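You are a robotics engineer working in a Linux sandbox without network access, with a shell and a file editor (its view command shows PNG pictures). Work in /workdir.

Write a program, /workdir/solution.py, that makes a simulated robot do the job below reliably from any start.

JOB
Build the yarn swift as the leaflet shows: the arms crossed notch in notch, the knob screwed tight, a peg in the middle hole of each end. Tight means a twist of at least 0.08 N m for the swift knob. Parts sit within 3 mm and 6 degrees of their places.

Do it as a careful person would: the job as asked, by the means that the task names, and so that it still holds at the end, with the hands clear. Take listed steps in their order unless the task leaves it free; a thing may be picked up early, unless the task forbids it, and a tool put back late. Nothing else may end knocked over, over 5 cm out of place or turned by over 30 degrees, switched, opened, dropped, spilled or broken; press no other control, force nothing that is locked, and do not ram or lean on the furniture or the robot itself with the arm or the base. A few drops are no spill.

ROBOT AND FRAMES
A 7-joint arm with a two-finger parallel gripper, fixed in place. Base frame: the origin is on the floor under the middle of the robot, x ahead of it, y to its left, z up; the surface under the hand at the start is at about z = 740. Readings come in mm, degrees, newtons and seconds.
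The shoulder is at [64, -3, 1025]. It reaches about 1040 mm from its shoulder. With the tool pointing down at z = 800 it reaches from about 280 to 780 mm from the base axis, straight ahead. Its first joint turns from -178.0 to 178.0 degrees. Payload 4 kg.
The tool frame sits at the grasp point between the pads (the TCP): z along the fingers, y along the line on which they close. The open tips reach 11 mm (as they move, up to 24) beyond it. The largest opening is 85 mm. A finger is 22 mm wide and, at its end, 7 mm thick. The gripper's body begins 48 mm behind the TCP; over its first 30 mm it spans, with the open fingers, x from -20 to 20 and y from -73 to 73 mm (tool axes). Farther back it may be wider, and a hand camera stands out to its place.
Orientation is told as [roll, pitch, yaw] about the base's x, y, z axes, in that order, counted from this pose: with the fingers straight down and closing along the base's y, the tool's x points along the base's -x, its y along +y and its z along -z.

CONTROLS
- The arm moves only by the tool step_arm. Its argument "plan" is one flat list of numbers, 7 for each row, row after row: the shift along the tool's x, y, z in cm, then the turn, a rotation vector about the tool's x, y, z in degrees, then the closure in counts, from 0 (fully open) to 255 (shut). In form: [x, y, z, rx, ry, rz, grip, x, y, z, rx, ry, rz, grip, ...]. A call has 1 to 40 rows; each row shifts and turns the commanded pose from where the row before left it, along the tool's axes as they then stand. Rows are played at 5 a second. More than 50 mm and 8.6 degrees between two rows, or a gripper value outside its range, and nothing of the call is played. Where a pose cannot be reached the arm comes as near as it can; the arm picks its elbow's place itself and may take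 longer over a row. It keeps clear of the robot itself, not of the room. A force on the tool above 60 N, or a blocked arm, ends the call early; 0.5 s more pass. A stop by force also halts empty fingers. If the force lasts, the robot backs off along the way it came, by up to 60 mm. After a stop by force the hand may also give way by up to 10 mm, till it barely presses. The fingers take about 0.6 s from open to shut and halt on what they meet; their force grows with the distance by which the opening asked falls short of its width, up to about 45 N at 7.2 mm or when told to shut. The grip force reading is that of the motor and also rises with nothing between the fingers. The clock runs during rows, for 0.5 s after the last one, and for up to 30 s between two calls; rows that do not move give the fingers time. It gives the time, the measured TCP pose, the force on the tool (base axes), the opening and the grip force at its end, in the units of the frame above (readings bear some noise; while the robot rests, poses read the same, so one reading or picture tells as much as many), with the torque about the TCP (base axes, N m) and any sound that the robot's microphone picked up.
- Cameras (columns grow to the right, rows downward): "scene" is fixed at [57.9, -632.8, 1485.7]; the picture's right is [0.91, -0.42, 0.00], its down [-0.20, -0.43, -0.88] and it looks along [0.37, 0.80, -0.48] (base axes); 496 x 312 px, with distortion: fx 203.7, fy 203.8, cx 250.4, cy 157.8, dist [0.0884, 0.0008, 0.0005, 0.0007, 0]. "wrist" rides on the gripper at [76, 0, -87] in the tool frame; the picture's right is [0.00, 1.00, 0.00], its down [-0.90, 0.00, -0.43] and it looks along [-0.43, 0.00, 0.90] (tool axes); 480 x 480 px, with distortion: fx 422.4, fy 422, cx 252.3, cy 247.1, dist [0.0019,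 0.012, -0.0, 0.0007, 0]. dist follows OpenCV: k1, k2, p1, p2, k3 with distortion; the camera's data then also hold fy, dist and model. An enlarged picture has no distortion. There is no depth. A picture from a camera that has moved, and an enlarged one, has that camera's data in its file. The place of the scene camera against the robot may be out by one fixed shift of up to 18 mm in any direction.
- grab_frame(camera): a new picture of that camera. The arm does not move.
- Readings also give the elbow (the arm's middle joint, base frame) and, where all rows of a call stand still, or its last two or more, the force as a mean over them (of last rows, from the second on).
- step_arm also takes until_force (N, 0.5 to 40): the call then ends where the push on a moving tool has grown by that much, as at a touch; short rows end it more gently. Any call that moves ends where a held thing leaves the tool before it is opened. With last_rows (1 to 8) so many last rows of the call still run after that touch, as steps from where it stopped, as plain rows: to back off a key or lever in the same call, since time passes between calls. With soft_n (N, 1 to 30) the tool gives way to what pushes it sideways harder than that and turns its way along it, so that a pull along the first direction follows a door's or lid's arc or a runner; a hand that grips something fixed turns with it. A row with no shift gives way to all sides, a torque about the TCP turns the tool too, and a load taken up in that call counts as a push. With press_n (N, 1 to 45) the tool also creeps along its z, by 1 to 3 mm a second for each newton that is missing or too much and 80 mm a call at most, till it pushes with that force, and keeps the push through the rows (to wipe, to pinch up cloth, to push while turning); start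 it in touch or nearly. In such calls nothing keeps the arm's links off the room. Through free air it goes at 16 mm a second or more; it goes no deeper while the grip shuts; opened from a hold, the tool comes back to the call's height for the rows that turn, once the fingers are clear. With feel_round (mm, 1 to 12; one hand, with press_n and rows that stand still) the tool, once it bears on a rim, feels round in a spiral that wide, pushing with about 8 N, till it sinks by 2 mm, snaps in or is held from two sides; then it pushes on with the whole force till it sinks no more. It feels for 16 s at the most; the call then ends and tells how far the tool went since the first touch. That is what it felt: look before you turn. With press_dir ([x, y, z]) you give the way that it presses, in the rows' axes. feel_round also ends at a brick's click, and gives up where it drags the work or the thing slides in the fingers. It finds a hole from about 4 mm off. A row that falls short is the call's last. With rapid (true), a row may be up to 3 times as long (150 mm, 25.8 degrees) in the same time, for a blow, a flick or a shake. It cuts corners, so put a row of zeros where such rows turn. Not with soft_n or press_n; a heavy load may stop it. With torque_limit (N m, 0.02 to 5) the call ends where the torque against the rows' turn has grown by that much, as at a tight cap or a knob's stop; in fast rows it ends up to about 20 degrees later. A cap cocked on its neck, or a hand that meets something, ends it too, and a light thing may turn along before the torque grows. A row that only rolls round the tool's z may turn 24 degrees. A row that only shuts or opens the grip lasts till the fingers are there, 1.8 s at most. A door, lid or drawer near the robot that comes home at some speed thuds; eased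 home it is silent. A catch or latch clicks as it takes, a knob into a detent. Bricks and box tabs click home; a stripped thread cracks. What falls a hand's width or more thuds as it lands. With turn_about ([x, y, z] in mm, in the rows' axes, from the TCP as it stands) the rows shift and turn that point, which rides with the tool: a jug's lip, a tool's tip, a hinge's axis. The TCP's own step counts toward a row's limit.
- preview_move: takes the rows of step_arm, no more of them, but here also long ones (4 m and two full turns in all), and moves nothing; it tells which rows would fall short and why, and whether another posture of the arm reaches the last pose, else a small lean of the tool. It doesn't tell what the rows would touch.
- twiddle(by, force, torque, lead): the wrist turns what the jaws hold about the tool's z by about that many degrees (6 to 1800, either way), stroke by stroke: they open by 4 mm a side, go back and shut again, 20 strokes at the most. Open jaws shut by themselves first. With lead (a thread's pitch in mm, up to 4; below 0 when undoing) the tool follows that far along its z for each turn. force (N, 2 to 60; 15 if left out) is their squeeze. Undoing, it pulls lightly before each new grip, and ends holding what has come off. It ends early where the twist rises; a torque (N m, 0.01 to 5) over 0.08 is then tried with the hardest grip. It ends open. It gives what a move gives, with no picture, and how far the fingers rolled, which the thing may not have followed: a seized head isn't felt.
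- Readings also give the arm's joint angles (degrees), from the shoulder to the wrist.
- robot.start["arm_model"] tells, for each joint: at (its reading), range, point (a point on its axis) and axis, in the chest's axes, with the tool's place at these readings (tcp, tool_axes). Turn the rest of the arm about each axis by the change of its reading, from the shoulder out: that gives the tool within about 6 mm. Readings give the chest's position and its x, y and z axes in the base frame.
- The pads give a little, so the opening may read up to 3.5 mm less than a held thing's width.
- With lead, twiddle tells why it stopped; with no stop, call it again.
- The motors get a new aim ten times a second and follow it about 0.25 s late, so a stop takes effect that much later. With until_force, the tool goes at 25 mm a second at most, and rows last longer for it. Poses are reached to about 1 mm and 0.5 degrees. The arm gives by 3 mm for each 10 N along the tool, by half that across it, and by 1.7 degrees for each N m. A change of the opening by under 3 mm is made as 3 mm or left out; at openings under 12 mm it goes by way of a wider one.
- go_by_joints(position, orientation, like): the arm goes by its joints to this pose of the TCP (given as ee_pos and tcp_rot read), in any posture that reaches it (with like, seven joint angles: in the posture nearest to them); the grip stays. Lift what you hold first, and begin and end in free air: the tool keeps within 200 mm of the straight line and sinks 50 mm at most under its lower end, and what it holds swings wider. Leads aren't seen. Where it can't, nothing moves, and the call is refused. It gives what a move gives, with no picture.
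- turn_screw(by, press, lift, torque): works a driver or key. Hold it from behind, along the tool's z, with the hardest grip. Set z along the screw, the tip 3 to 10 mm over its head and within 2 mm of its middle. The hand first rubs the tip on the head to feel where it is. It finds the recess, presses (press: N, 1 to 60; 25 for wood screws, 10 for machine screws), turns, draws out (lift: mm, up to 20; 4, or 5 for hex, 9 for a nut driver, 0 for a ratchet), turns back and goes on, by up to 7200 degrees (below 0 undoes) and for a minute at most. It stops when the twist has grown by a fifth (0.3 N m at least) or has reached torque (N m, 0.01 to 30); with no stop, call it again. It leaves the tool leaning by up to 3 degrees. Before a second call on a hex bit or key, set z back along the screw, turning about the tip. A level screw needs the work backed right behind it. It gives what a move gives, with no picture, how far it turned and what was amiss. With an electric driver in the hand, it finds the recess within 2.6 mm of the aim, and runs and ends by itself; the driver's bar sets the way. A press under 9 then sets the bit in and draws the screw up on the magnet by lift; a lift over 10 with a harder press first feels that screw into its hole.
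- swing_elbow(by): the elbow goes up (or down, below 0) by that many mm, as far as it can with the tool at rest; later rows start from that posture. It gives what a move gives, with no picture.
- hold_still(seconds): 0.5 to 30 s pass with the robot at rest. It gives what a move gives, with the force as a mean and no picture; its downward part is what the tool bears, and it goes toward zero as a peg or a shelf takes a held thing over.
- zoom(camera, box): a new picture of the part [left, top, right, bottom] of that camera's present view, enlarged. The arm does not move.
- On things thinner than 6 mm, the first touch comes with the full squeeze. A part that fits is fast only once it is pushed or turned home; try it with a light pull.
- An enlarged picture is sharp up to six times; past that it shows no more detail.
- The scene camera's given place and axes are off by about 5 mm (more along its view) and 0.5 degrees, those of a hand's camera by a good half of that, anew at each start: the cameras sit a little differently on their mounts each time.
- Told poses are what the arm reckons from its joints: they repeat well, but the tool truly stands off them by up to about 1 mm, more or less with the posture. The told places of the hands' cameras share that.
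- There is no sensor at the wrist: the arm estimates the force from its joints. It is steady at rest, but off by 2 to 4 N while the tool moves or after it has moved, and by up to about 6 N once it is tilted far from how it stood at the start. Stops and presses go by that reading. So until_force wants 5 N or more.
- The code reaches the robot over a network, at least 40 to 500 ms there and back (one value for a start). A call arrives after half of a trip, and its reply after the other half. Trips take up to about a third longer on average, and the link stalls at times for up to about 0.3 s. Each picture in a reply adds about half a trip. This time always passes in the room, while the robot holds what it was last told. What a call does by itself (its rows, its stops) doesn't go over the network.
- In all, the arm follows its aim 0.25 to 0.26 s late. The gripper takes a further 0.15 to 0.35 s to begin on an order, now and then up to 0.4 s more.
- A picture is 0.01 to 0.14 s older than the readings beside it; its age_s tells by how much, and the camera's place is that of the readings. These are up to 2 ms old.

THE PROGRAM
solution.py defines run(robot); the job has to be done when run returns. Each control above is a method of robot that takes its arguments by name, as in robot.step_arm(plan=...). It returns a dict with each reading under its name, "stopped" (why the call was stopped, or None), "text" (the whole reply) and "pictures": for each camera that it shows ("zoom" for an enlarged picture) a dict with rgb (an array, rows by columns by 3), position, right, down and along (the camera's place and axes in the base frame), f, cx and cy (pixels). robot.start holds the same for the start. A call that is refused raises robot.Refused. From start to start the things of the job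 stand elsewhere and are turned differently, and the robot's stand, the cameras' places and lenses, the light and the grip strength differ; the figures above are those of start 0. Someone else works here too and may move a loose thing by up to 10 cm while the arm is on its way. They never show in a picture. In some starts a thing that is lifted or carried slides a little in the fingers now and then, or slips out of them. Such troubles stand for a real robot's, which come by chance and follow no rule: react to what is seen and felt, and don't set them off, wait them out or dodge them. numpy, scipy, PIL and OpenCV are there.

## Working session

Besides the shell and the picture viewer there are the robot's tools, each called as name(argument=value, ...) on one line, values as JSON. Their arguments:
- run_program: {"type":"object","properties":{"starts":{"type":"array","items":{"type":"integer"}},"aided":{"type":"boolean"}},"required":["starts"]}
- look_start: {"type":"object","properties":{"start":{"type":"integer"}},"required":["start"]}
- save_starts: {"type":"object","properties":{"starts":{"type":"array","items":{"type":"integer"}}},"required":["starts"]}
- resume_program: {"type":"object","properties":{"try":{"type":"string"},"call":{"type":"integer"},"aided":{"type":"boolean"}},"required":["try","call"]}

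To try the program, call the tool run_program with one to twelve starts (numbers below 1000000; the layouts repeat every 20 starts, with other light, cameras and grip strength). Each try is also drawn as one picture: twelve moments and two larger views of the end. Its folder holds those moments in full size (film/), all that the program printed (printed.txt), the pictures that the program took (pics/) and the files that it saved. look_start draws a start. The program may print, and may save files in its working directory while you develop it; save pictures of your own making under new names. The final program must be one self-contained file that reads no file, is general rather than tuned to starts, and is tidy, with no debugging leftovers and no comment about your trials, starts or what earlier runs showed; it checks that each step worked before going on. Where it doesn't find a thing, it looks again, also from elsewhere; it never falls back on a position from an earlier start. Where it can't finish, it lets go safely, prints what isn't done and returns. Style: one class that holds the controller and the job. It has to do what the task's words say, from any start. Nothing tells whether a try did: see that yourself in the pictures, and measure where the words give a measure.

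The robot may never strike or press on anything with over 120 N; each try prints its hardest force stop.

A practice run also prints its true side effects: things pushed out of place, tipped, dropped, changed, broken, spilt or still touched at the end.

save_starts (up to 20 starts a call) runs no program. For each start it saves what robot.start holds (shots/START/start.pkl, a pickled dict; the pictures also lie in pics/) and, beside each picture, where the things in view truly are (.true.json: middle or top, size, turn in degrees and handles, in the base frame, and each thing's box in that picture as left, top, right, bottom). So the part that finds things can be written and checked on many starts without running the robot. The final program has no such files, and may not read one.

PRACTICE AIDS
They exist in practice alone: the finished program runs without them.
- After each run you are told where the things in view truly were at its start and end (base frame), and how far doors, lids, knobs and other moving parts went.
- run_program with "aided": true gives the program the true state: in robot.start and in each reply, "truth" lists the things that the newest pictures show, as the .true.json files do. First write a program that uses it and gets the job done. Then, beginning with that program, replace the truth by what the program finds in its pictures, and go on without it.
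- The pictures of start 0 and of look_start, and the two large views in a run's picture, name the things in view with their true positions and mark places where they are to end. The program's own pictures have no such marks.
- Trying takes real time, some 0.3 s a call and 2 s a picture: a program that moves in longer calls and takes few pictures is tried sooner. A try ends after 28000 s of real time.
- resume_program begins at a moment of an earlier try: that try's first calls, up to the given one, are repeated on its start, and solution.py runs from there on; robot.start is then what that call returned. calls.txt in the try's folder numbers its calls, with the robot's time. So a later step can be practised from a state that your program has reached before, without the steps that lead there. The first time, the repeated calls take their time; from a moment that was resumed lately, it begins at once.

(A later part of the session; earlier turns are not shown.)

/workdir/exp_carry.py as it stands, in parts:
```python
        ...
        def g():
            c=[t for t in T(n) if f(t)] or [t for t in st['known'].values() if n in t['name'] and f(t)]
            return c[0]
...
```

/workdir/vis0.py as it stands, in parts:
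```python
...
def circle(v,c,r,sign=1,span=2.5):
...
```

```bash
mkdir -p /workdir/src; cd /workdir; cat > src/a_geometry.py <<'EOF'
"""Build the yarn swift: lower arm, upper arm, knob, then a peg in each middle hole.

Lengths are in mm and angles in degrees. A pose is a 4 x 4 matrix. Parts are found by fitting the outlines of
their models to the pictures of the wrist camera, which is first calibrated on the parts themselves.
"""
from itertools import product
from types import SimpleNamespace

import cv2
import numpy as np
from numpy.linalg import inv, norm
from scipy.ndimage import gaussian_filter1d
from scipy.optimize import least_squares
from scipy.spatial.transform import Rotation

X, Y, Z = np.eye(3)
FLAT = np.array([1.0, 1.0, 0.0])

# The bench.
TABLE = 740.0
BOARD_THICKNESS = 9.0
BLOCK_SIZE = (118.0, 128.0, 15.0)

# An arm: origin in its middle, x along it, the notch towards +z. Boxes are (low corner, high corner).
ARM_LENGTH, ARM_WIDTH, ARM_HEIGHT, NOTCH = 400.0, 26.0, 18.0, 27.0
ARM_BOXES = np.array([[[-200, -13, -9], [-NOTCH / 2, 13, 9]],
                      [[-NOTCH / 2, -13, -9], [NOTCH / 2, 13, 0]],
                      [[NOTCH / 2, -13, -9], [200, 13, 9]]])
OPEN_HOLES, MIDDLE_HOLE = (-185.0, -115.0, 115.0, 185.0), 150.0
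HOLE_RADIUS, BORE_RADIUS = 5.4, 4.5

# Turned parts: (radius, height) from the bottom of the axis to its top.
PROFILES = {
    "foot": np.array([(0, 0), (65, 0), (65, 8), (26, 22), (16, 38), (16, 40), (4, 40), (4, 71), (3.2, 72), (0, 72)]),
    "knob": np.array([(0, 0), (12, 0), (15, 3), (15, 18), (12, 23.5), (7, 26), (0, 26)]),
    "peg": np.array([(0, 0), (3.5, 0), (5, 2), (5, 14), (8.5, 14), (8.5, 18), (8, 21), (8, 89), (6.5, 93.5),
                     (9, 97.5), (9, 101), (6, 104), (0, 104)]),
}
WASHER_TOP, STUD_TOP = 40.0, 72.0
PIN_LENGTH, PEG_LENGTH = 14.0, 104.0
KNOB_HEIGHT, KNOB_SEAT, THREAD_PITCH = 26.0, 60.0, 1.25

# How each part's colour stands out, as weights on log red, green and blue.
TINTS = {"arm": (1, 0, -1), "foot": (-1, 1, 0), "knob": (1, -1, 0), "peg": (1, -0.7, -0.3)}
# What marks an edge: weights on the step in the part's colour, in brightness and in anything.
RIM, DARKER, CREASE = (1.0, 0.0, 0.3), (0.3, 1.0, 0.2), (0.0, 0.0, 1.0)


# ---------------------------------------------------------------- poses

def unit(vectors):
    return vectors / np.maximum(norm(vectors, axis=-1, keepdims=True), 1e-9)


def turn(rotation_vector):
    return Rotation.from_rotvec(rotation_vector, degrees=True).as_matrix()


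def turn_of(axes):
    return Rotation.from_matrix(axes).as_rotvec(degrees=True)


def pose_of(position=(0, 0, 0), axes=np.eye(3)):
    pose = np.eye(4)
    pose[:3, :3], pose[:3, 3] = axes, position
    return pose


def place(pose, points):
    return np.asarray(points, float) @ pose[:3, :3].T + pose[:3, 3]


def shifted(pose, shift):
    return pose_of(pose[:3, 3] + shift, pose[:3, :3])


def nudged(pose, step):
    """The pose shifted by step[:3] and turned about its own origin by step[3:], both in the outer axes."""
    return pose_of(pose[:3, 3] + step[:3], turn(step[3:]) @ pose[:3, :3])


def difference(pose, reference):
    """The step that nudges the reference onto the pose."""
    return np.r_[pose[:3, 3] - reference[:3, 3], turn_of(pose[:3, :3] @ reference[:3, :3].T)]


def wrap(angle):
    return (angle + 180) % 360 - 180


def heading(vector):
    return np.degrees(np.arctan2(vector[1], vector[0]))


def direction(angle):
    return turn(Z * angle) @ X


def angle_between(a, b):
    return np.degrees(np.arctan2(norm(np.cross(a, b)), a @ b))


def swing(a, b):
    """The least turn that takes direction a to direction b."""
    return turn(unit(np.cross(a, b) + 1e-8 * X) * angle_between(a, b))


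def tool_axes(yaw, lean=0.0, roll=0.0):
    """Tool axes; a positive lean swings the fingers towards the camera's side."""
    return Rotation.from_euler("ZXY", [yaw, roll, lean], degrees=True).as_matrix() @ np.diag([-1, 1, -1])


def tool_angles(axes):
    yaw, roll, lean = Rotation.from_matrix(axes @ np.diag([-1, 1, -1])).as_euler("ZXY", degrees=True)
    return np.array([yaw, lean, roll])


# ---------------------------------------------------------------- solids

def fingertip_reach(opening):
    """How far the tips stand beyond the TCP; the fingers swing on 57 mm links."""
    return 24 - 57 + np.sqrt(57 ** 2 - (opening / 2 - 5) ** 2)


def hand_boxes(opening):
    """Fingers, links, body and camera in the tool frame."""
    half, tip = opening / 2, fingertip_reach(opening)
    finger = np.array([[[-11, half, tip - 38], [11, half + 8, tip]],
                       [[-8, half + 6, tip - 55], [8, half + 15, tip - 13]],
                       [[-14, half + 3, tip - 58], [14, half + 24, tip - 34]],
                       [[-20, half / 2 + 2, -80], [20, half / 2 + 52, tip - 50]]])
    other = np.sort(finger * [1, -1, 1], axis=1)
    body = [[[-20, -45, -80], [20, 45, -48]], [[-42, -48, -310], [42, 48, -78]]]
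    camera = [[[40, -35, -130], [102, 35, -86]]]
    return np.concatenate([finger, other, body, camera])


def box_corners(boxes):
    return np.array([corner for box in boxes for corner in product(*box.T)], float)


def box_distance(boxes, points):
    """Signed distance of points from a set of boxes."""
    out = np.abs(points[..., None, :] - boxes.mean(axis=1)) - np.ptp(boxes, axis=1) / 2
    return (norm(np.maximum(out, 0), axis=-1) + np.minimum(out.max(axis=-1), 0)).min(axis=-1)


def distance(kind, points):
    """Signed distance, roughly, of points in a part's frame from that part."""
    if kind == "arm":
        return box_distance(ARM_BOXES, points)
    radii, heights = PROFILES[kind][1:-1].T
    sideways = norm(points[..., :2], axis=-1) - np.interp(points[..., 2], heights, radii)
    return np.maximum(sideways, np.abs(points[..., 2] - heights[-1] / 2) - heights[-1] / 2)


def spaced(start, end, step):
    """Evenly spaced points between two points, the ends left out."""
    count = max(1, round(norm(np.subtract(end, start)) / step))
    return start + (np.arange(count)[:, None] + 0.5) / count * np.subtract(end, start)


def ring(count):
    angles = 2 * np.pi * (np.arange(count) + 0.5) / count
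    return np.c_[np.cos(angles), np.sin(angles), np.zeros(count)]


def box_points(boxes, step):
    return np.array([point for low, high in boxes for point in product(
        *[np.linspace(a, b, 2 + int((b - a) / step)) for a, b in zip(low, high)])])


def surface(kind):
    """Points that cover a part, in its frame."""
    if kind == "arm":
        return box_points(ARM_BOXES, 8)
    profile = PROFILES[kind]
    steps = np.concatenate([profile[1:-1]] + [spaced(a, b, 7) for a, b in zip(profile, profile[1:])])
    return np.concatenate([ring(8 + int(radius)) * radius + Z * height for radius, height in steps])


SURFACES = {kind: surface(kind) for kind in TINTS}


# ---------------------------------------------------------------- outlines

def edge_set(points, tangents, outwards, mark, weight=1.0):
    """Rows of point, tangent, outward direction, edge mark and weight."""
    columns = np.broadcast_arrays(points, tangents, outwards, np.array(mark))
    return np.c_[np.hstack(columns), np.full(len(points), weight)]


def circle_edges(centre, radius, count, mark, outward=1):
    spokes = ring(count)
    return edge_set(centre + radius * spokes, np.cross(Z, spokes), outward * spokes, mark)


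def arm_outline(eye):
    """The edges of an arm that show from a viewpoint in its frame."""
    edges = []
    for index, box in enumerate(ARM_BOXES):
        for along, first, second in ((0, 1, 2), (1, 0, 2), (2, 0, 1)):
            if index == 1 and along != 0:
                continue
            for i, j in product((0, 1), repeat=2):
                ends = box.copy()
                ends[:, first], ends[:, second] = box[i, first], box[j, second]
                normals = np.eye(3)[[first, second]] * [[2 * i - 1], [2 * j - 1]]
                facing = normals @ (eye - ends[0])
                if facing[0] * facing[1] < 0:
                    points = spaced(ends[0], ends[1], 6 if along == 0 else 3)
                    in_notch = along != 0 and abs(ends[0, 0]) < NOTCH
                    if in_notch and ends[:, 2].min() < 0:
                        continue
                    edges.append(edge_set(points, np.eye(3)[along], normals.sum(axis=0),
                                          CREASE if in_notch else RIM, 0.5 if facing.max() > -facing.min() else 0.15))
    if abs(eye[2]) > 0.3 * abs(eye[1]) + ARM_HEIGHT:
        face = np.sign(eye[2]) * ARM_HEIGHT / 2
        edges += [circle_edges(np.array([s, 0, face]), HOLE_RADIUS, 24, DARKER, -1) for s in OPEN_HOLES]
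        edges.append(circle_edges(Z * min(face, 0), BORE_RADIUS, 24, DARKER, -1))
    return np.concatenate(edges)


def turned_outline(kind, eye):
    """The silhouette of a turned part, and its sharpest creases, from a viewpoint in its frame."""
    profile = PROFILES[kind]
    slopes = unit(np.diff(profile, axis=0))
    normals = np.c_[slopes[:, 1], -slopes[:, 0]]
    edges = []
    for k in range(1, len(profile) - 1):
        (radius, height), before, after = profile[k], normals[k - 1], normals[k]
        if before[0] * after[1] - before[1] * after[0] <= 0:
            continue
        spokes = ring(int(24 + 2 * radius))
        points = radius * spokes + Z * height
        faces = [spokes * normal[0] + Z * normal[1] for normal in (before, after)]
        front = [((eye - points) * face).sum(axis=1) > 0 for face in faces]
        parts = points, np.cross(Z, spokes), faces[0] + faces[1]
        if kind == "foot" and height == WASHER_TOP:
            edges.append(edge_set(*parts, (0, 1, 0), 2)[front[1]])
        elif k == len(profile) - 2 and kind != "knob" and front[1].all():
            edges.append(edge_set(*parts, CREASE))
        elif kind != "foot" or radius == profile[:, 0].max():
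            edges.append(edge_set(*parts, RIM)[front[0] != front[1]])
    for start, end, slope, normal in zip(profile, profile[1:], slopes, normals):
        if normal[0] < 0.1 or kind == "foot" or norm(eye[:2]) < 1:
            continue
        cosine = (start[0] - normal[1] / normal[0] * (eye[2] - start[1])) / norm(eye[:2])
        if abs(cosine) < 1:
            steps = spaced(start, end, 2.5)
            for side in (-1, 1):
                spoke = direction(heading(eye) + side * np.degrees(np.arccos(cosine)))
                edges.append(edge_set(steps[:, :1] * spoke + steps[:, 1:] * Z, slope[0] * spoke + slope[1] * Z,
                                      normal[0] * spoke + normal[1] * Z, RIM))
    return np.concatenate(edges)


def outline(kind, eye):
    """Edges as rows of edge_set, without those that the part itself hides."""
    edges = arm_outline(eye) if kind == "arm" else turned_outline(kind, eye)
    rays = edges[:, None, :3] + unit(eye - edges[:, None, :3]) * np.geomspace(2, 100, 20)[:, None]
    return edges[distance(kind, rays).min(axis=1) > -0.2]
EOF
cat > src/b_vision.py <<'EOF'


# ---------------------------------------------------------------- pictures

def make_view(picture, tool, opening, mount):
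    """A picture with the told pose of the tool and the camera's pose, corrected by the error of its mount."""
    left, _, right = np.linalg.svd(np.array([picture["right"], picture["down"], picture["along"]]).T)
    told = inv(tool) @ pose_of(picture["position"], left @ right)
    return SimpleNamespace(rgb=np.float32(picture["rgb"]), tool=tool, told=told, camera=tool @ nudged(told, mount),
                           hand=hand_boxes(opening), focal=np.array([picture["f"], picture.get("fy", picture["f"])]),
                           centre=np.array([picture["cx"], picture["cy"]]), dist=picture.get("dist", np.zeros(5)))


def project(view, points, camera=None):
    local = place(inv(view.camera if camera is None else camera), points)
    x, y = np.moveaxis(np.clip(local[..., :2] / np.maximum(local[..., 2:], 1), -2, 2), -1, 0)
    k1, k2, p1, p2, k3 = view.dist
    r2 = x * x + y * y
    bulge = 1 + r2 * (k1 + r2 * (k2 + r2 * k3))
    return view.centre + view.focal * np.stack([x * bulge + 2 * p1 * x * y + p2 * (r2 + 2 * x * x),
                                                y * bulge + 2 * p2 * x * y + p1 * (r2 + 2 * y * y)], axis=-1)


def sample(image, pixels):
    return cv2.remap(image, np.float32(pixels), None, cv2.INTER_CUBIC, borderMode=cv2.BORDER_REPLICATE)


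def in_picture(view, pixels, margin):
    return ((pixels >= margin) & (pixels <= np.array(view.rgb.shape[1::-1]) - 1 - margin)).all(axis=-1)


def sight_gap(view, points, pose, boxes):
    """How far the lines of sight to these points pass from a set of boxes; 0 where they are blocked."""
    eye, ends = place(inv(pose), view.camera[:3, 3]), place(inv(pose), points)
    ways = (ends - eye)[:, None]
    with np.errstate(divide="ignore", invalid="ignore"):
        first, second = (boxes[:, 0] - eye) / ways, (boxes[:, 1] - eye) / ways
    enter, leave = np.minimum(first, second).max(axis=-1), np.maximum(first, second).min(axis=-1)
    return ((enter < leave) & (enter > 0.05) & (enter < 1)).any(axis=1)


def hidden(view, points, others=()):
    """Which points lie behind the hand or behind other parts, given as (kind, pose)."""
    behind = sight_gap(view, points, view.tool, view.hand)
    for kind, pose in others:
        if kind == "arm":
            behind |= sight_gap(view, points, pose, ARM_BOXES + [[-1], [1]] * FLAT)
            continue
        eye, ends = place(inv(pose), view.camera[:3, 3]), place(inv(pose), points)
        ways = unit(eye - ends)
        nearest = ((Z * PROFILES[kind][-1, 1] / 2 - ends) * ways).sum(axis=1)
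        lengths = np.maximum(nearest[:, None] + np.linspace(-1, 1, 25) * PROFILES[kind].max() * 0.6, 3)
        behind |= distance(kind, ends[:, None] + ways[:, None] * lengths[..., None]).min(axis=1) < 1
    return behind


# ---------------------------------------------------------------- fitting outlines

def match_edges(view, kind, pose, reach, others=()):
    """Search across the part's expected outline, up to reach mm to each side, for its edges in the picture."""
    edges = outline(kind, place(inv(pose), view.camera[:3, 3]))
    points = place(pose, edges[:, :3])
    pixels = project(view, points)
    seen = in_picture(view, pixels, 4) & ~hidden(view, points, others)
    if seen.sum() < 6:
        return None
    edges, points, pixels = edges[seen], points[seen], pixels[seen]
    along = unit(project(view, points + 0.1 * edges[:, 3:6] @ pose[:3, :3].T) - pixels)
    across = along[:, ::-1] * [1, -1]
    outward = project(view, points + 0.1 * edges[:, 6:9] @ pose[:3, :3].T) - pixels
    across *= np.where((outward * across).sum(axis=1, keepdims=True) < 0, -1, 1)
    scale = view.focal[0] / norm(points - view.camera[:3, 3], axis=1)
    span = max(2.5, reach * np.median(scale))
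    blur = max(0.9, span / 7)
    offsets = np.arange(-round((span + 3 * blur) / blur * 2), round((span + 3 * blur) / blur * 2) + 1) * blur / 2
    line = pixels[:, None] + offsets[:, None] * across[:, None]
    colours = np.mean([sample(view.rgb, line + side * along[:, None]) for side in (-1.2, 0, 1.2)], axis=0)
    step = -7 * gaussian_filter1d(colours, 2, axis=1, order=1) / (gaussian_filter1d(colours, 9, axis=1) + 15)
    strength = (edges[:, 9:10] * (step @ TINTS[kind]) + edges[:, 10:11] * step.mean(axis=2)
                + edges[:, 11:12] * norm(step, axis=2) / np.sqrt(3))
    middle, low, high = strength[:, 1:-1], strength[:, :-2], strength[:, 2:]
    peaks = np.where((middle >= low) & (middle > high), middle, 0) * np.maximum(
        0, 1 - (offsets[1:-1] / (1.3 * span)) ** 2)
    pick = np.arange(len(peaks)), peaks.argmax(axis=1)
    fraction = (high - low)[pick] / np.maximum(2 * (2 * middle - low - high)[pick], 1e-6)
    offset = offsets[1:-1][pick[1]] + np.clip(fraction, -1, 1) * blur / 2
    return SimpleNamespace(view=view, local=edges[:, :3], found=pixels + offset[:, None] * across, across=across,
                           scale=scale, weight=edges[:, 12], clarity=np.clip((peaks[pick] - 0.03) / 0.12, 0, 1))


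def misfit(match, pose, camera=None):
    """How far, in mm, the matched edges lie from those of the part in this pose."""
    error = project(match.view, place(pose, match.local), camera) - match.found
    return (error * match.across).sum(axis=1) / match.scale


def fit(views, kind, guess, spread, reach, others=(), axes=np.eye(3), start=None):
    """Fit a part to pictures. The spread is that of the guess: shifts and turns along the given axes.

    Gives the pose, the share of the outline in view that the pictures bear out, and the amount in view.
    """
    prior = np.kron(np.eye(2), axes.T) / np.array(spread, float)[:, None]
    pose = guess if start is None else start
    reaches = [reach * 0.6 ** k for k in range(8) if reach * 0.6 ** k > 1.0] + [1.0, 0.8]
    for reach in reaches:
        matches = [match for match in (match_edges(view, kind, pose, reach, others) for view in views) if match]
        if not matches:
            return SimpleNamespace(pose=guess, score=0.0, amount=0.0, matches=[])
        errors = np.concatenate([misfit(match, pose) for match in matches])
        slopes = np.array([np.concatenate([misfit(match, nudged(pose, 0.05 * step)) for match in matches]) - errors
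                           for step in np.eye(6)]).T / 0.05
        pixel = np.concatenate([1 / match.scale for match in matches])
        weight = np.concatenate([match.weight for match in matches])
        clarity = np.concatenate([match.clarity for match in matches])
        noise = np.maximum(0.25 * reach, 0.6 * pixel)
        step, offset = np.zeros(6), difference(pose, guess)
        for softness in (3, 2, 1.4, 1, 1, 1):
            trust = weight * clarity / (1 + ((errors + slopes @ step) / (softness * noise)) ** 2) ** 2 / (2 * noise) ** 2
            step = -np.linalg.solve(slopes.T @ (trust[:, None] * slopes) + prior.T @ prior,
                                    slopes.T @ (trust * errors) + prior.T @ prior @ offset)
        pose = nudged(pose, step)
    agreement = clarity * np.exp(-((errors + slopes @ step) / np.maximum(0.5, 1.2 * pixel)) ** 2)
    return SimpleNamespace(pose=pose, score=weight @ agreement / weight.sum(), amount=weight.sum(), matches=matches)
EOF
cat > dev.py <<'EOF'
import pickle,glob,sys,time
exec(open('src/a_geometry.py').read()+open('src/b_vision.py').read())
np.set_printoptions(precision=2,suppress=True,linewidth=200)
X0=np.array([1.84,-0.1,-2.19,-0.41,0.06,0.27])
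def load(run,mount=np.zeros(6)):
    V=[]
    for p in pickle.load(open('runs/%s/log.pkl'%run,'rb')):
        v=make_view(p,pose_of(p['p'],p['R']),p['w'],mount); v.truth=p['truth']; V.append(v)
    return V
def tpose(t):
    c=np.array(t['centre']); R=turn(Z*t['yaw'])
    if 'arm' in t['name']: return 'arm',pose_of(c,R@turn(X*180*(t['tilt']>90)))
    k=t['name'].split()[1]; return k,pose_of(c-Z*PROFILES[k][-1,1]/2,R)
def things(v): return [tpose(t) for t in v.truth if t['name'].startswith('swift')]
def draw(v,items,s=2,hand=False,crop=None,others=()):
    im=cv2.resize(np.uint8(v.rgb)[:,:,::-1],None,fx=s,fy=s,interpolation=cv2.INTER_CUBIC)
    for k,P in items:
        e=outline(k,place(inv(P),v.camera[:3,3])); pts=place(P,e[:,:3]); h=hidden(v,pts,others)
        for q,hh in zip(project(v,pts),h): cv2.circle(im,tuple(np.int32(np.round(((q+.5)*s-.5)*8))),8,(255,0,255) if hh else (0,255,0),-1,cv2.LINE_AA,3)
    if hand:
        for b in v.hand[:8]:
            q=project(v,place(v.tool,box_corners([b]))); cv2.polylines(im,[cv2.convexHull(np.int32(q*s))],True,(0,255,255),1)
    if crop is not None:
        c=np.int32(project(v,crop[0])*s); r=crop[1]; im=cv2.copyMakeBorder(im,r,r,r,r,0)[c[1]:c[1]+2*r,c[0]:c[0]+2*r]
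    return im
def sheet(ims,cols,f='v/t1.png'):
    h=max(i.shape[0] for i in ims);w=max(i.shape[1] for i in ims); ims=[cv2.copyMakeBorder(i,0,h-i.shape[0],0,w-i.shape[1],0) for i in ims]
    while len(ims)%cols: ims.append(ims[0]*0)
    cv2.imwrite(f,np.vstack([np.hstack(ims[k:k+cols]) for k in range(0,len(ims),cols)]))
EOF
python - <<'EOF'
exec(open('dev.py').read())
for r in ('004_start0','005_start0','006_start0','008_start0','012_start0'):
    V=load(r,X0); print(r,[(i,int(v.focal[0]),tool_angles(v.tool[:3,:3]).round().astype(int).tolist()[:2],int(v.tool[2,3])) for i,v in enumerate(V)])
EOF
```

```text
004_start0 [(0, 422, [-135, 0], 1080), (1, 422, [-135, 0], 900), (2, 422, [-45, 0], 859), (3, 844, [-45, 0], 859), (4, 422, [-135, 0], 860), (5, 844, [-135, 0], 860), (6, 422, [135, 0], 860), (7, 844, [135, 0], 860), (8, 422, [135, 0], 849), (9, 844, [135, 0], 849), (10, 422, [-135, 0], 850), (11, 844, [-135, 0], 850), (12, 422, [-45, 0], 850), (13, 844, [-45, 0], 850), (14, 422, [-45, 0], 879), (15, 1266, [-45, 0], 879), (16, 422, [-135, 0], 879), (17, 1266, [-135, 0], 879), (18, 422, [135, 0], 879), (19, 1266, [135, 0], 879), (20, 422, [-135, 0], 930), (21, 422, [-45, 0], 930), (22, 422, [175, 0], 930), (23, 422, [-45, 0], 900), (24, 844, [-45, 0], 900), (25, 422, [-170, 25], 860), (26, 844, [-170, 25], 860), (27, 422, [-35, -35], 830), (28, 844, [-35, -35], 830)]
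005_start0 [(0, 422, [-45, 0], 775), (1, 422, [-45, 0], 775), (2, 422, [-45, 0], 890), (3, 422, [-45, 0], 851), (4, 844, [-45, 0], 851), (5, 422, [-45, 0], 845), (6, 422, [-45, 0], 834), (7, 422, [-45, 0], 904), (8, 422, [-45, 0], 775), (9, 422, [-45, 0], 775), (10, 422, [-45, 0], 890), (11, 422, [-135, 0], 851), (12, 844, [-135, 0], 851), (13, 422, [-135, 0], 834), (14, 422, [-135, 0], 825), (15, 422, [-135, 0], 895), (16, 844, [-135, 0], 895)]
006_start0 [(0, 422, [-170, 25], 859), (1, 422, [-170, 25], 774), (2, 422, [-170, 25], 775), (3, 422, [-170, 25], 854), (4, 422, [-170, 25], 853), (5, 422, [-135, 0], 849), (6, 1266, [-135, 0], 849), (7, 422, [-135, 0], 776), (8, 422, [-135, 0], 776), (9, 422, [-135, 0], 879), (10, 1013, [-135, 0], 879), (11, 422, [-135, 0], 854), (12, 1013, [-135, 0], 854), (13, 1013, [-135, 0], 847)]
008_start0 [(0, 1013, [-135, 0], 843), (1, 1013, [-15, 0], 843), (2, 1013, [-85, 0], 843), (3, 1013, [-155, 0], 843), (4, 1013, [135, 0], 843), (5, 1013, [65, 0], 842), (6, 1013, [65, 0], 842)]
012_start0 [(0, 422, [-165, 25], 801), (1, 675, [-165, 25], 801), (2, 422, [-75, 0], 827), (3, 675, [-75, 0], 827)]
```

```bash
cd /workdir; python - <<'EOF'
exec(open('dev.py').read())
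V=load('004_start0',X0)
ft=pose_of([621.5,283.6,749]); kn=[P for k,P in things(V[26]) if k=='knob'][0]
r=fit([V[24],V[26]],'knob',kn,[3,3,.01,.01,.01,.01],4); print(r.pose[:3,3],r.score); kn=r.pose
r=fit([V[14],V[16],V[18]],'foot',ft,[3,3,.01,.01,.01,.01],4); print(r.pose[:3,3],r.score); ft=r.pose
ims=[draw(V[14],[('foot',ft)],1.5,crop=(ft[:3,3]+Z*20,240)),draw(V[17],[('foot',ft)],1),draw(V[24],[('knob',kn)],3,crop=(kn[:3,3]+Z*13,240))]
W=load('006_start0',X0); U=load('005_start0',X0); L=load('011_start0',X0)
ims+=[draw(W[8],[],1,True),draw(U[3],[],1,True),draw(L[5],[],1,True),draw(V[0],[],1,True),draw(W[12],[],1),draw(L[21],[],1,True)]
sheet(ims,3)
EOF
```

```text
[799.36 160.61 749.  ] 0.615683298577967
[621.4  283.91 749.  ] 0.534102724559315
```

View /workdir/v/t1.png

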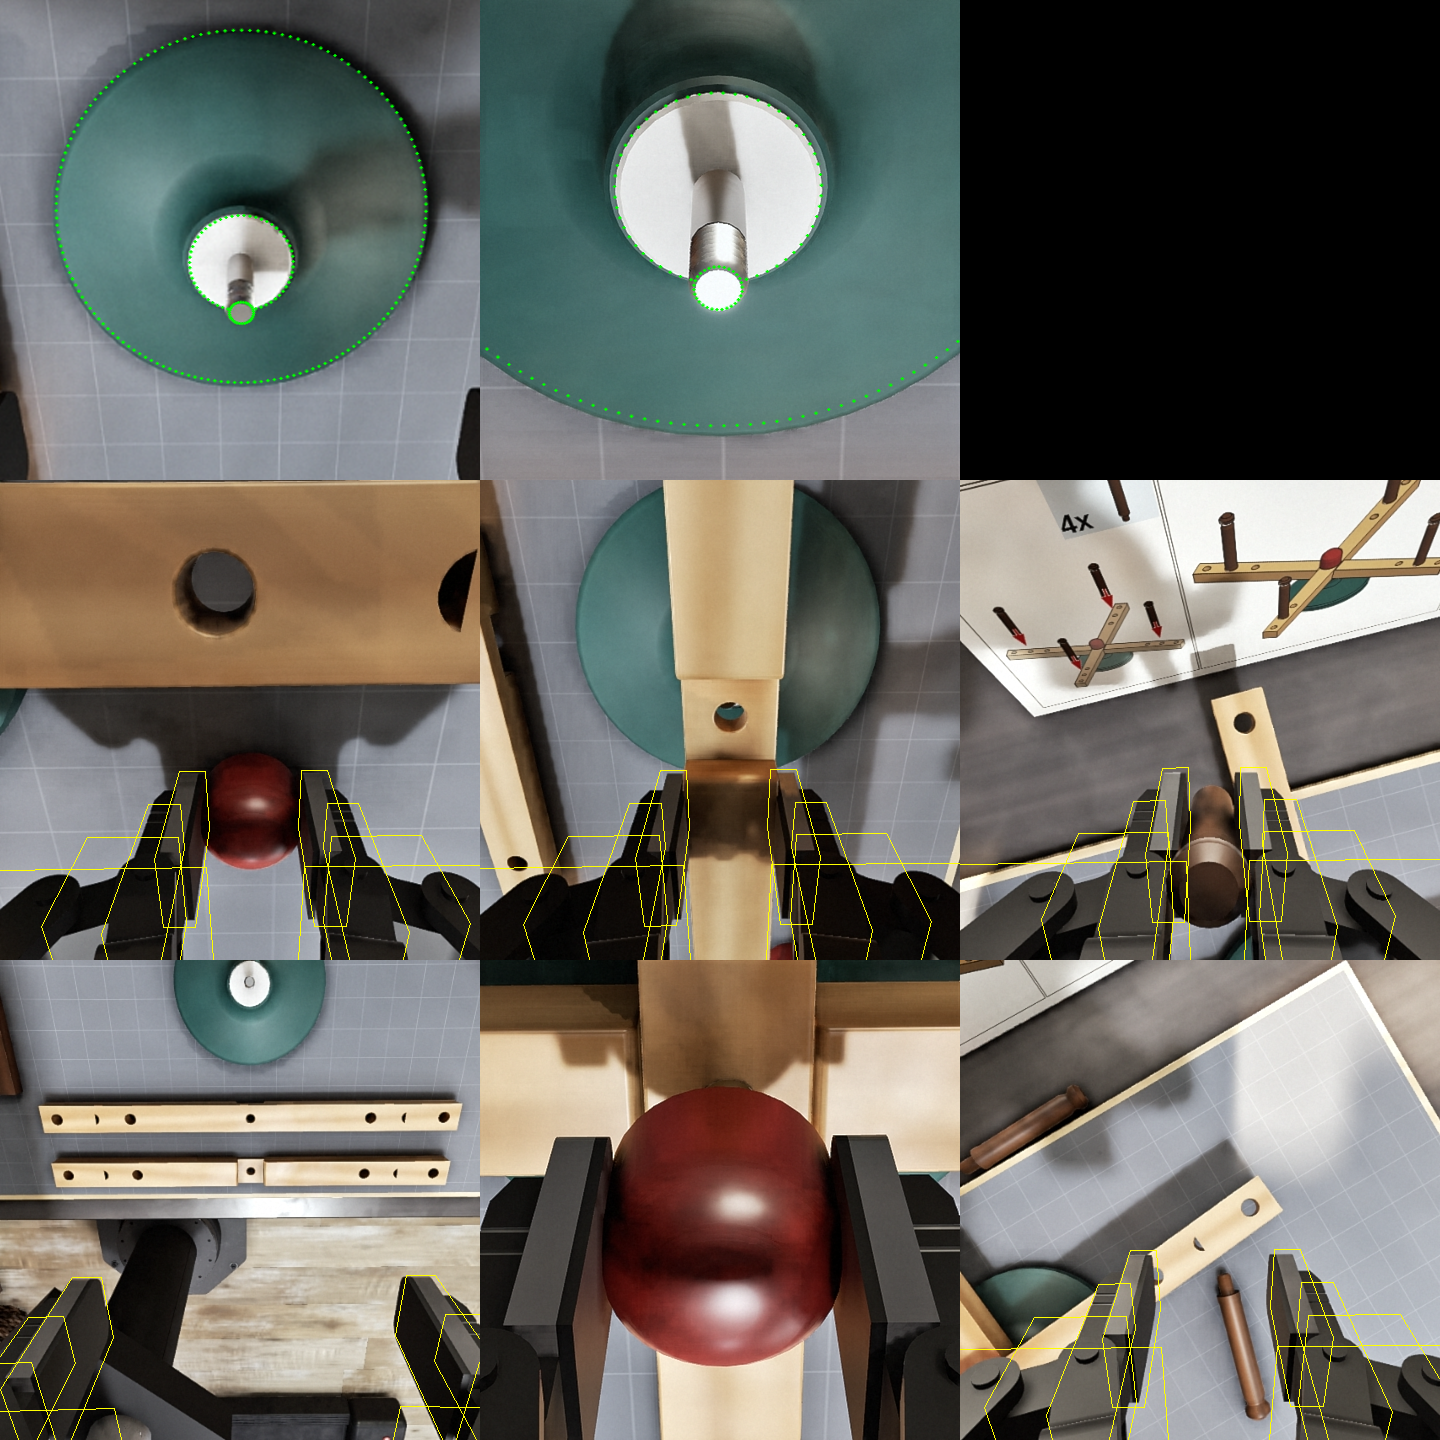

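```bash
cd /workdir; cat > prof.py <<'EOF'
exec(open('dev.py').read())
from scipy.optimize import minimize
def optimise(kind,build,x0,groups,sig):
    x=np.array(x0,float); poses=[g[1] for g in groups]
    for it,reach in enumerate((2,1.5,1,1,.8)):
        PROFILES[kind]=np.array(build(x),float)
        fits=[fit(g[0],kind,P,g[2],reach) for g,P in zip(groups,poses)]; poses=[f.pose for f in fits]
        M=[(k,m) for k,(g,P) in enumerate(zip(groups,poses)) for m in [match_edges(v,kind,P,reach) for v in g[0]] if m]
        p0=PROFILES[kind]
        def moved(local,p1):
            r=norm(local[:,:2],axis=1); q=np.c_[r,local[:,2]]; a=p0[:-1];d=np.diff(p0,axis=0)
            t=np.clip(((q[:,None]-a)*d).sum(2)/(d*d).sum(1),0,1); k=norm(a+t[...,None]*d-q[:,None],axis=2).argmin(1); t=t[np.arange(len(k)),k][:,None]
            n=p1[k]*(1-t)+p1[k+1]*t; return np.c_[local[:,:2]/r[:,None]*n[:,:1],n[:,1]]
        def res(y):
            p1=np.array(build(y[:len(x)]),float); out=[]
            for k,m in M:
                mm=SimpleNamespace(**vars(m)); mm.local=moved(m.local,p1); out.append(misfit(mm,nudged(poses[k],y[len(x)+6*k:][:6]))*m.clarity)
            return np.r_[np.concatenate(out),(y[:len(x)]-x0)/sig*.3,np.concatenate([y[len(x)+6*k:][:6]/g[2]*.3 for k,g in enumerate(groups)])]
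        f=least_squares(res,np.r_[x,np.zeros(6*len(groups))],loss='cauchy',f_scale=.2*reach); x=f.x[:len(x)]; poses=[nudged(P,f.x[len(x)+6*k:][:6]) for k,P in enumerate(poses)]
    PROFILES[kind]=np.array(build(x),float); print(kind,x,[round(f.score,2) for f in fits],[P[:3,3] for P in poses]); return poses
if __name__=='__main__':
    V=load('004_start0',X0); W=load('006_start0',X0); lev=np.array([3,3,.001,.001,.001,.001])
    ft=optimise('foot',lambda x:[(0,0),(x[0],0),(x[1],x[2]),(26,22),(x[3],x[4]),(16,40),(4,40),(4,71),(x[5],72),(0,72)],[65,65,5,16,38,3.2],[(V[14:20],pose_of([621.5,283.6,749]),lev)],2)[0]
    kn=[P for k,P in things(V[26]) if k=='knob'][0]; k2=[P for k,P in things(W[6]) if k=='knob'][0]; k3=[P for k,P in things(W[10]) if k=='knob'][0]
    zs=[0,2,6,12,17,21,24,25.5]
    ps=optimise('knob',lambda x:[(0,0)]+list(zip(x,zs))+[(0,26)],[12,14,15,15,15,13.5,10,5],[([V[23],V[24],V[25],V[26],W[0],W[1]],kn,lev),([W[5],W[6],W[7]],k2,lev),([W[10]],k3,np.array([3,3,.5,.001,.001,.001]))],2)
    sheet([draw(V[23],[('knob',ps[0])],4,crop=(ps[0][:3,3]+Z*13,240)),draw(W[1],[('knob',ps[0])],3,crop=(ps[0][:3,3]+Z*13,240)),draw(W[6],[('knob',ps[1])],1.5,crop=(ps[1][:3,3]+Z*13,240)),draw(W[7],[('knob',ps[1])],3,crop=(ps[1][:3,3]+Z*13,240)),draw(W[10],[('knob',ps[2])],1),draw(V[17],[('foot',ft)],1)],3)
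EOF
python prof.py
```

```text
foot [65.   65.08 10.08 16.   38.    3.19] [np.float64(0.57)] [array([621.37, 283.85, 749.  ])]
knob [12.   14.73 14.56 14.68 14.62 13.97 10.    5.  ] [np.float64(0.87), np.float64(0.9), np.float64(0.84)] [array([799.36, 161.11, 749.  ]), array([656.32, 151.36, 749.  ]), array([656.79, 151.67, 852.75])]
```

View /workdir/v/t1.png

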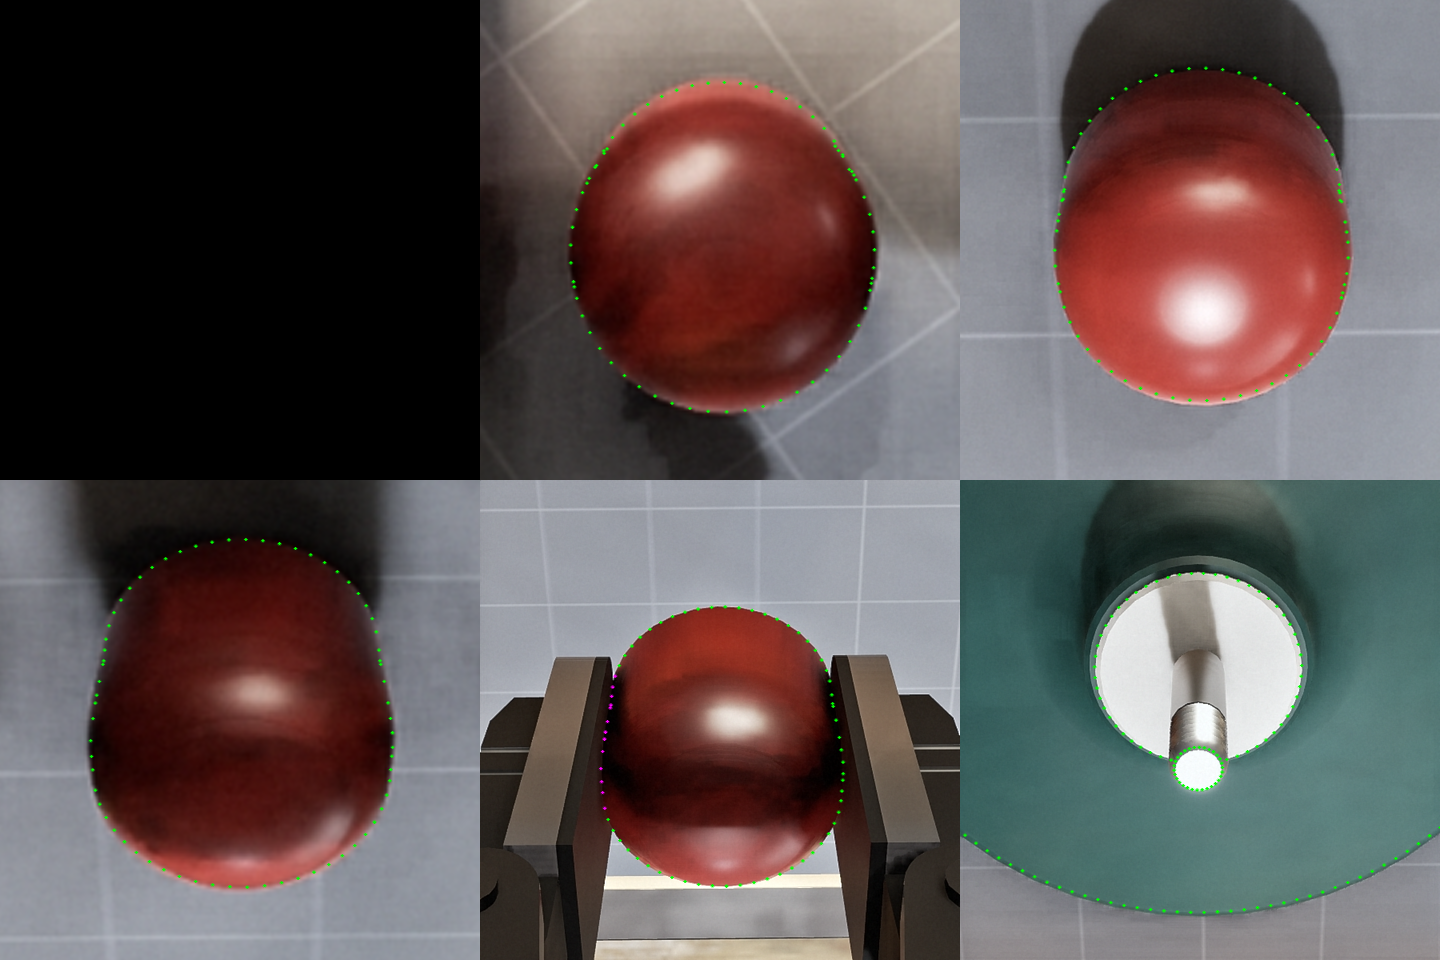

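```bash
cd /workdir; python - <<'EOF'
import re
s=open('src/a_geometry.py').read()
s=s.replace("(0, 0), (65, 0), (65, 8), (26, 22), (16, 38), (16, 40), (4, 40), (4, 71), (3.2, 72), (0, 72)","(0, 0), (65, 0), (65, 10), (26, 22), (17, 36), (16, 40), (4, 40), (3.2, 72), (0, 72)")
s=s.replace("(0, 0), (12, 0), (15, 3), (15, 18), (12, 23.5), (7, 26), (0, 26)","(0, 0), (13, 0), (14.8, 1.8), (14.8, 18), (14, 21), (11, 24), (5, 26), (0, 26)")
s=s.replace("""        if kind == "foot" and height == WASHER_TOP:
            edges.append(edge_set(*parts, (0, 1, 0), 2)[front[1]])
        elif k ==""","""        if k ==""")
s=s.replace("""    edges = []
    for k in range(1, len(profile) - 1):""","""    edges = [circle_edges(Z * (WASHER_TOP - 1), WASHER_RADIUS, 100, BRIGHTER)] if kind == "foot" else []
    for k in range(1, len(profile) - 1):""")
s=s.replace("WASHER_TOP, STUD_TOP = 40.0, 72.0","WASHER_RADIUS, WASHER_TOP, STUD_TOP = 16.9, 40.0, 72.0")
s=s.replace("RIM, DARKER, CREASE = (1.0, 0.0, 0.3), (0.3, 1.0, 0.2), (0.0, 0.0, 1.0)","RIM, HOLE, BRIGHTER, CREASE = (1.0, 0.0, 0.3), (0.3, 1.0, 0.2), (0.0, 1.0, 0.0), (0.0, 0.0, 1.0)").replace("DARKER","HOLE")
s=s.replace("[[-20, half / 2 + 2, -80], [20, half / 2 + 52, tip - 50]]","[[-20, half / 2 + 12, -80], [20, half / 2 + 52, tip - 50]]")
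open('src/a_geometry.py','w').write(s)
EOF
python - <<'EOF'
exec(open('prof.py').read().replace("__name__=='__main__'","0"))
V=load('004_start0',X0); L=load('011_start0',X0); F=load('012_start0',X0); lev=np.array([3,3,.3,.001,.001,.001])
for rw in (16.5,16.7,16.9,17.1):
    WASHER_RADIUS=rw; r=fit(V[14:20],'foot',pose_of([621.5,283.6,749]),[3,3,3,.001,.001,.001],3); print(rw,r.pose[:3,3],r.score)
pg=[P for k,P in things(V[27]) if k=='peg']
ly=[t for t in F[0].truth if 'peg' in t['name']]; print(ly[0:2])
t=min(ly,key=lambda t:norm(np.array(t['centre'])-F[0].tool[:3,3])); best=None
for a in range(0,360,10):
    R=swing(Z,direction(a)); r=fit(F[:3:2],'peg',pose_of(np.array(t['centre'])-52*R[:,2],R),[4,4,1,2,2,8],6)
    if best is None or r.score>best.score: best=r
print(best.score,best.pose)
A=min(pg,key=lambda P:norm(P[:3,3]-L[2].tool[:3,3])); Bp=min(pg,key=lambda P:norm(P[:3,3]-L[13].tool[:3,3]))
A=fit(L[0:3],'peg',A,lev,3).pose; Bp=fit(L[11:14],'peg',Bp,lev,3).pose
ps=optimise('peg',lambda x:[(0,0),(3.5,0),(5,2),(5,14),(x[0],14),(x[0],x[1]),(x[2],21),(x[2],x[3]),(x[4],x[5]),(x[6],x[7]),(x[6],x[8]),(x[9],104),(0,104)],[8.5,18,8,89,6.5,93.5,9,97.5,101,6],[(F,best.pose,np.array([4,4,1,2,2,8])),(L[0:3],A,lev),(L[11:14],Bp,lev)],1)
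sheet([draw(F[1],[('peg',ps[0])],1.5),draw(F[3],[('peg',ps[0])],1.5),draw(L[2],[('peg',ps[1])],1.5),draw(L[12],[('peg',ps[2])],1.5)],2)
EOF
```

```text
16.5 [621.26 283.85 750.25] 0.7088156546596425
16.7 [621.25 283.86 750.26] 0.6308010339636727
16.9 [621.27 283.87 750.23] 0.5842280133865199
17.1 [621.29 283.88 750.22] 0.5602661525062683
[{'name': 'swift peg', 'centre': [777.0, 334.0, 748.0], 'size': [17.0, 17.0, 104.0], 'yaw': -133.0, 'tilt': 90, 'foot_top_z': [736.0, 760.0]}, {'name': 'swift peg', 'centre': [668.0, 142.0, 757.0], 'size': [17.0, 17.0, 104.0], 'yaw': -61.0, 'tilt': 90, 'foot_top_z': [745.0, 769.0]}]
0.7625151668157554 [[  0.24  -0.42  -0.87 713.69]
 [ -0.44   0.76  -0.49 168.88]
 [  0.87   0.5   -0.   757.32]
 [  0.     0.     0.     1.  ]]
peg [  8.44  18.07   8.    88.24   5.98  93.69   8.96  97.44 101.06   6.02] [np.float64(0.78), np.float64(0.88), np.float64(0.86)] [array([713.75, 168.8 , 757.52]), array([401.8 , 411.18, 750.33]), array([359.21, 453.21, 749.48])]
```

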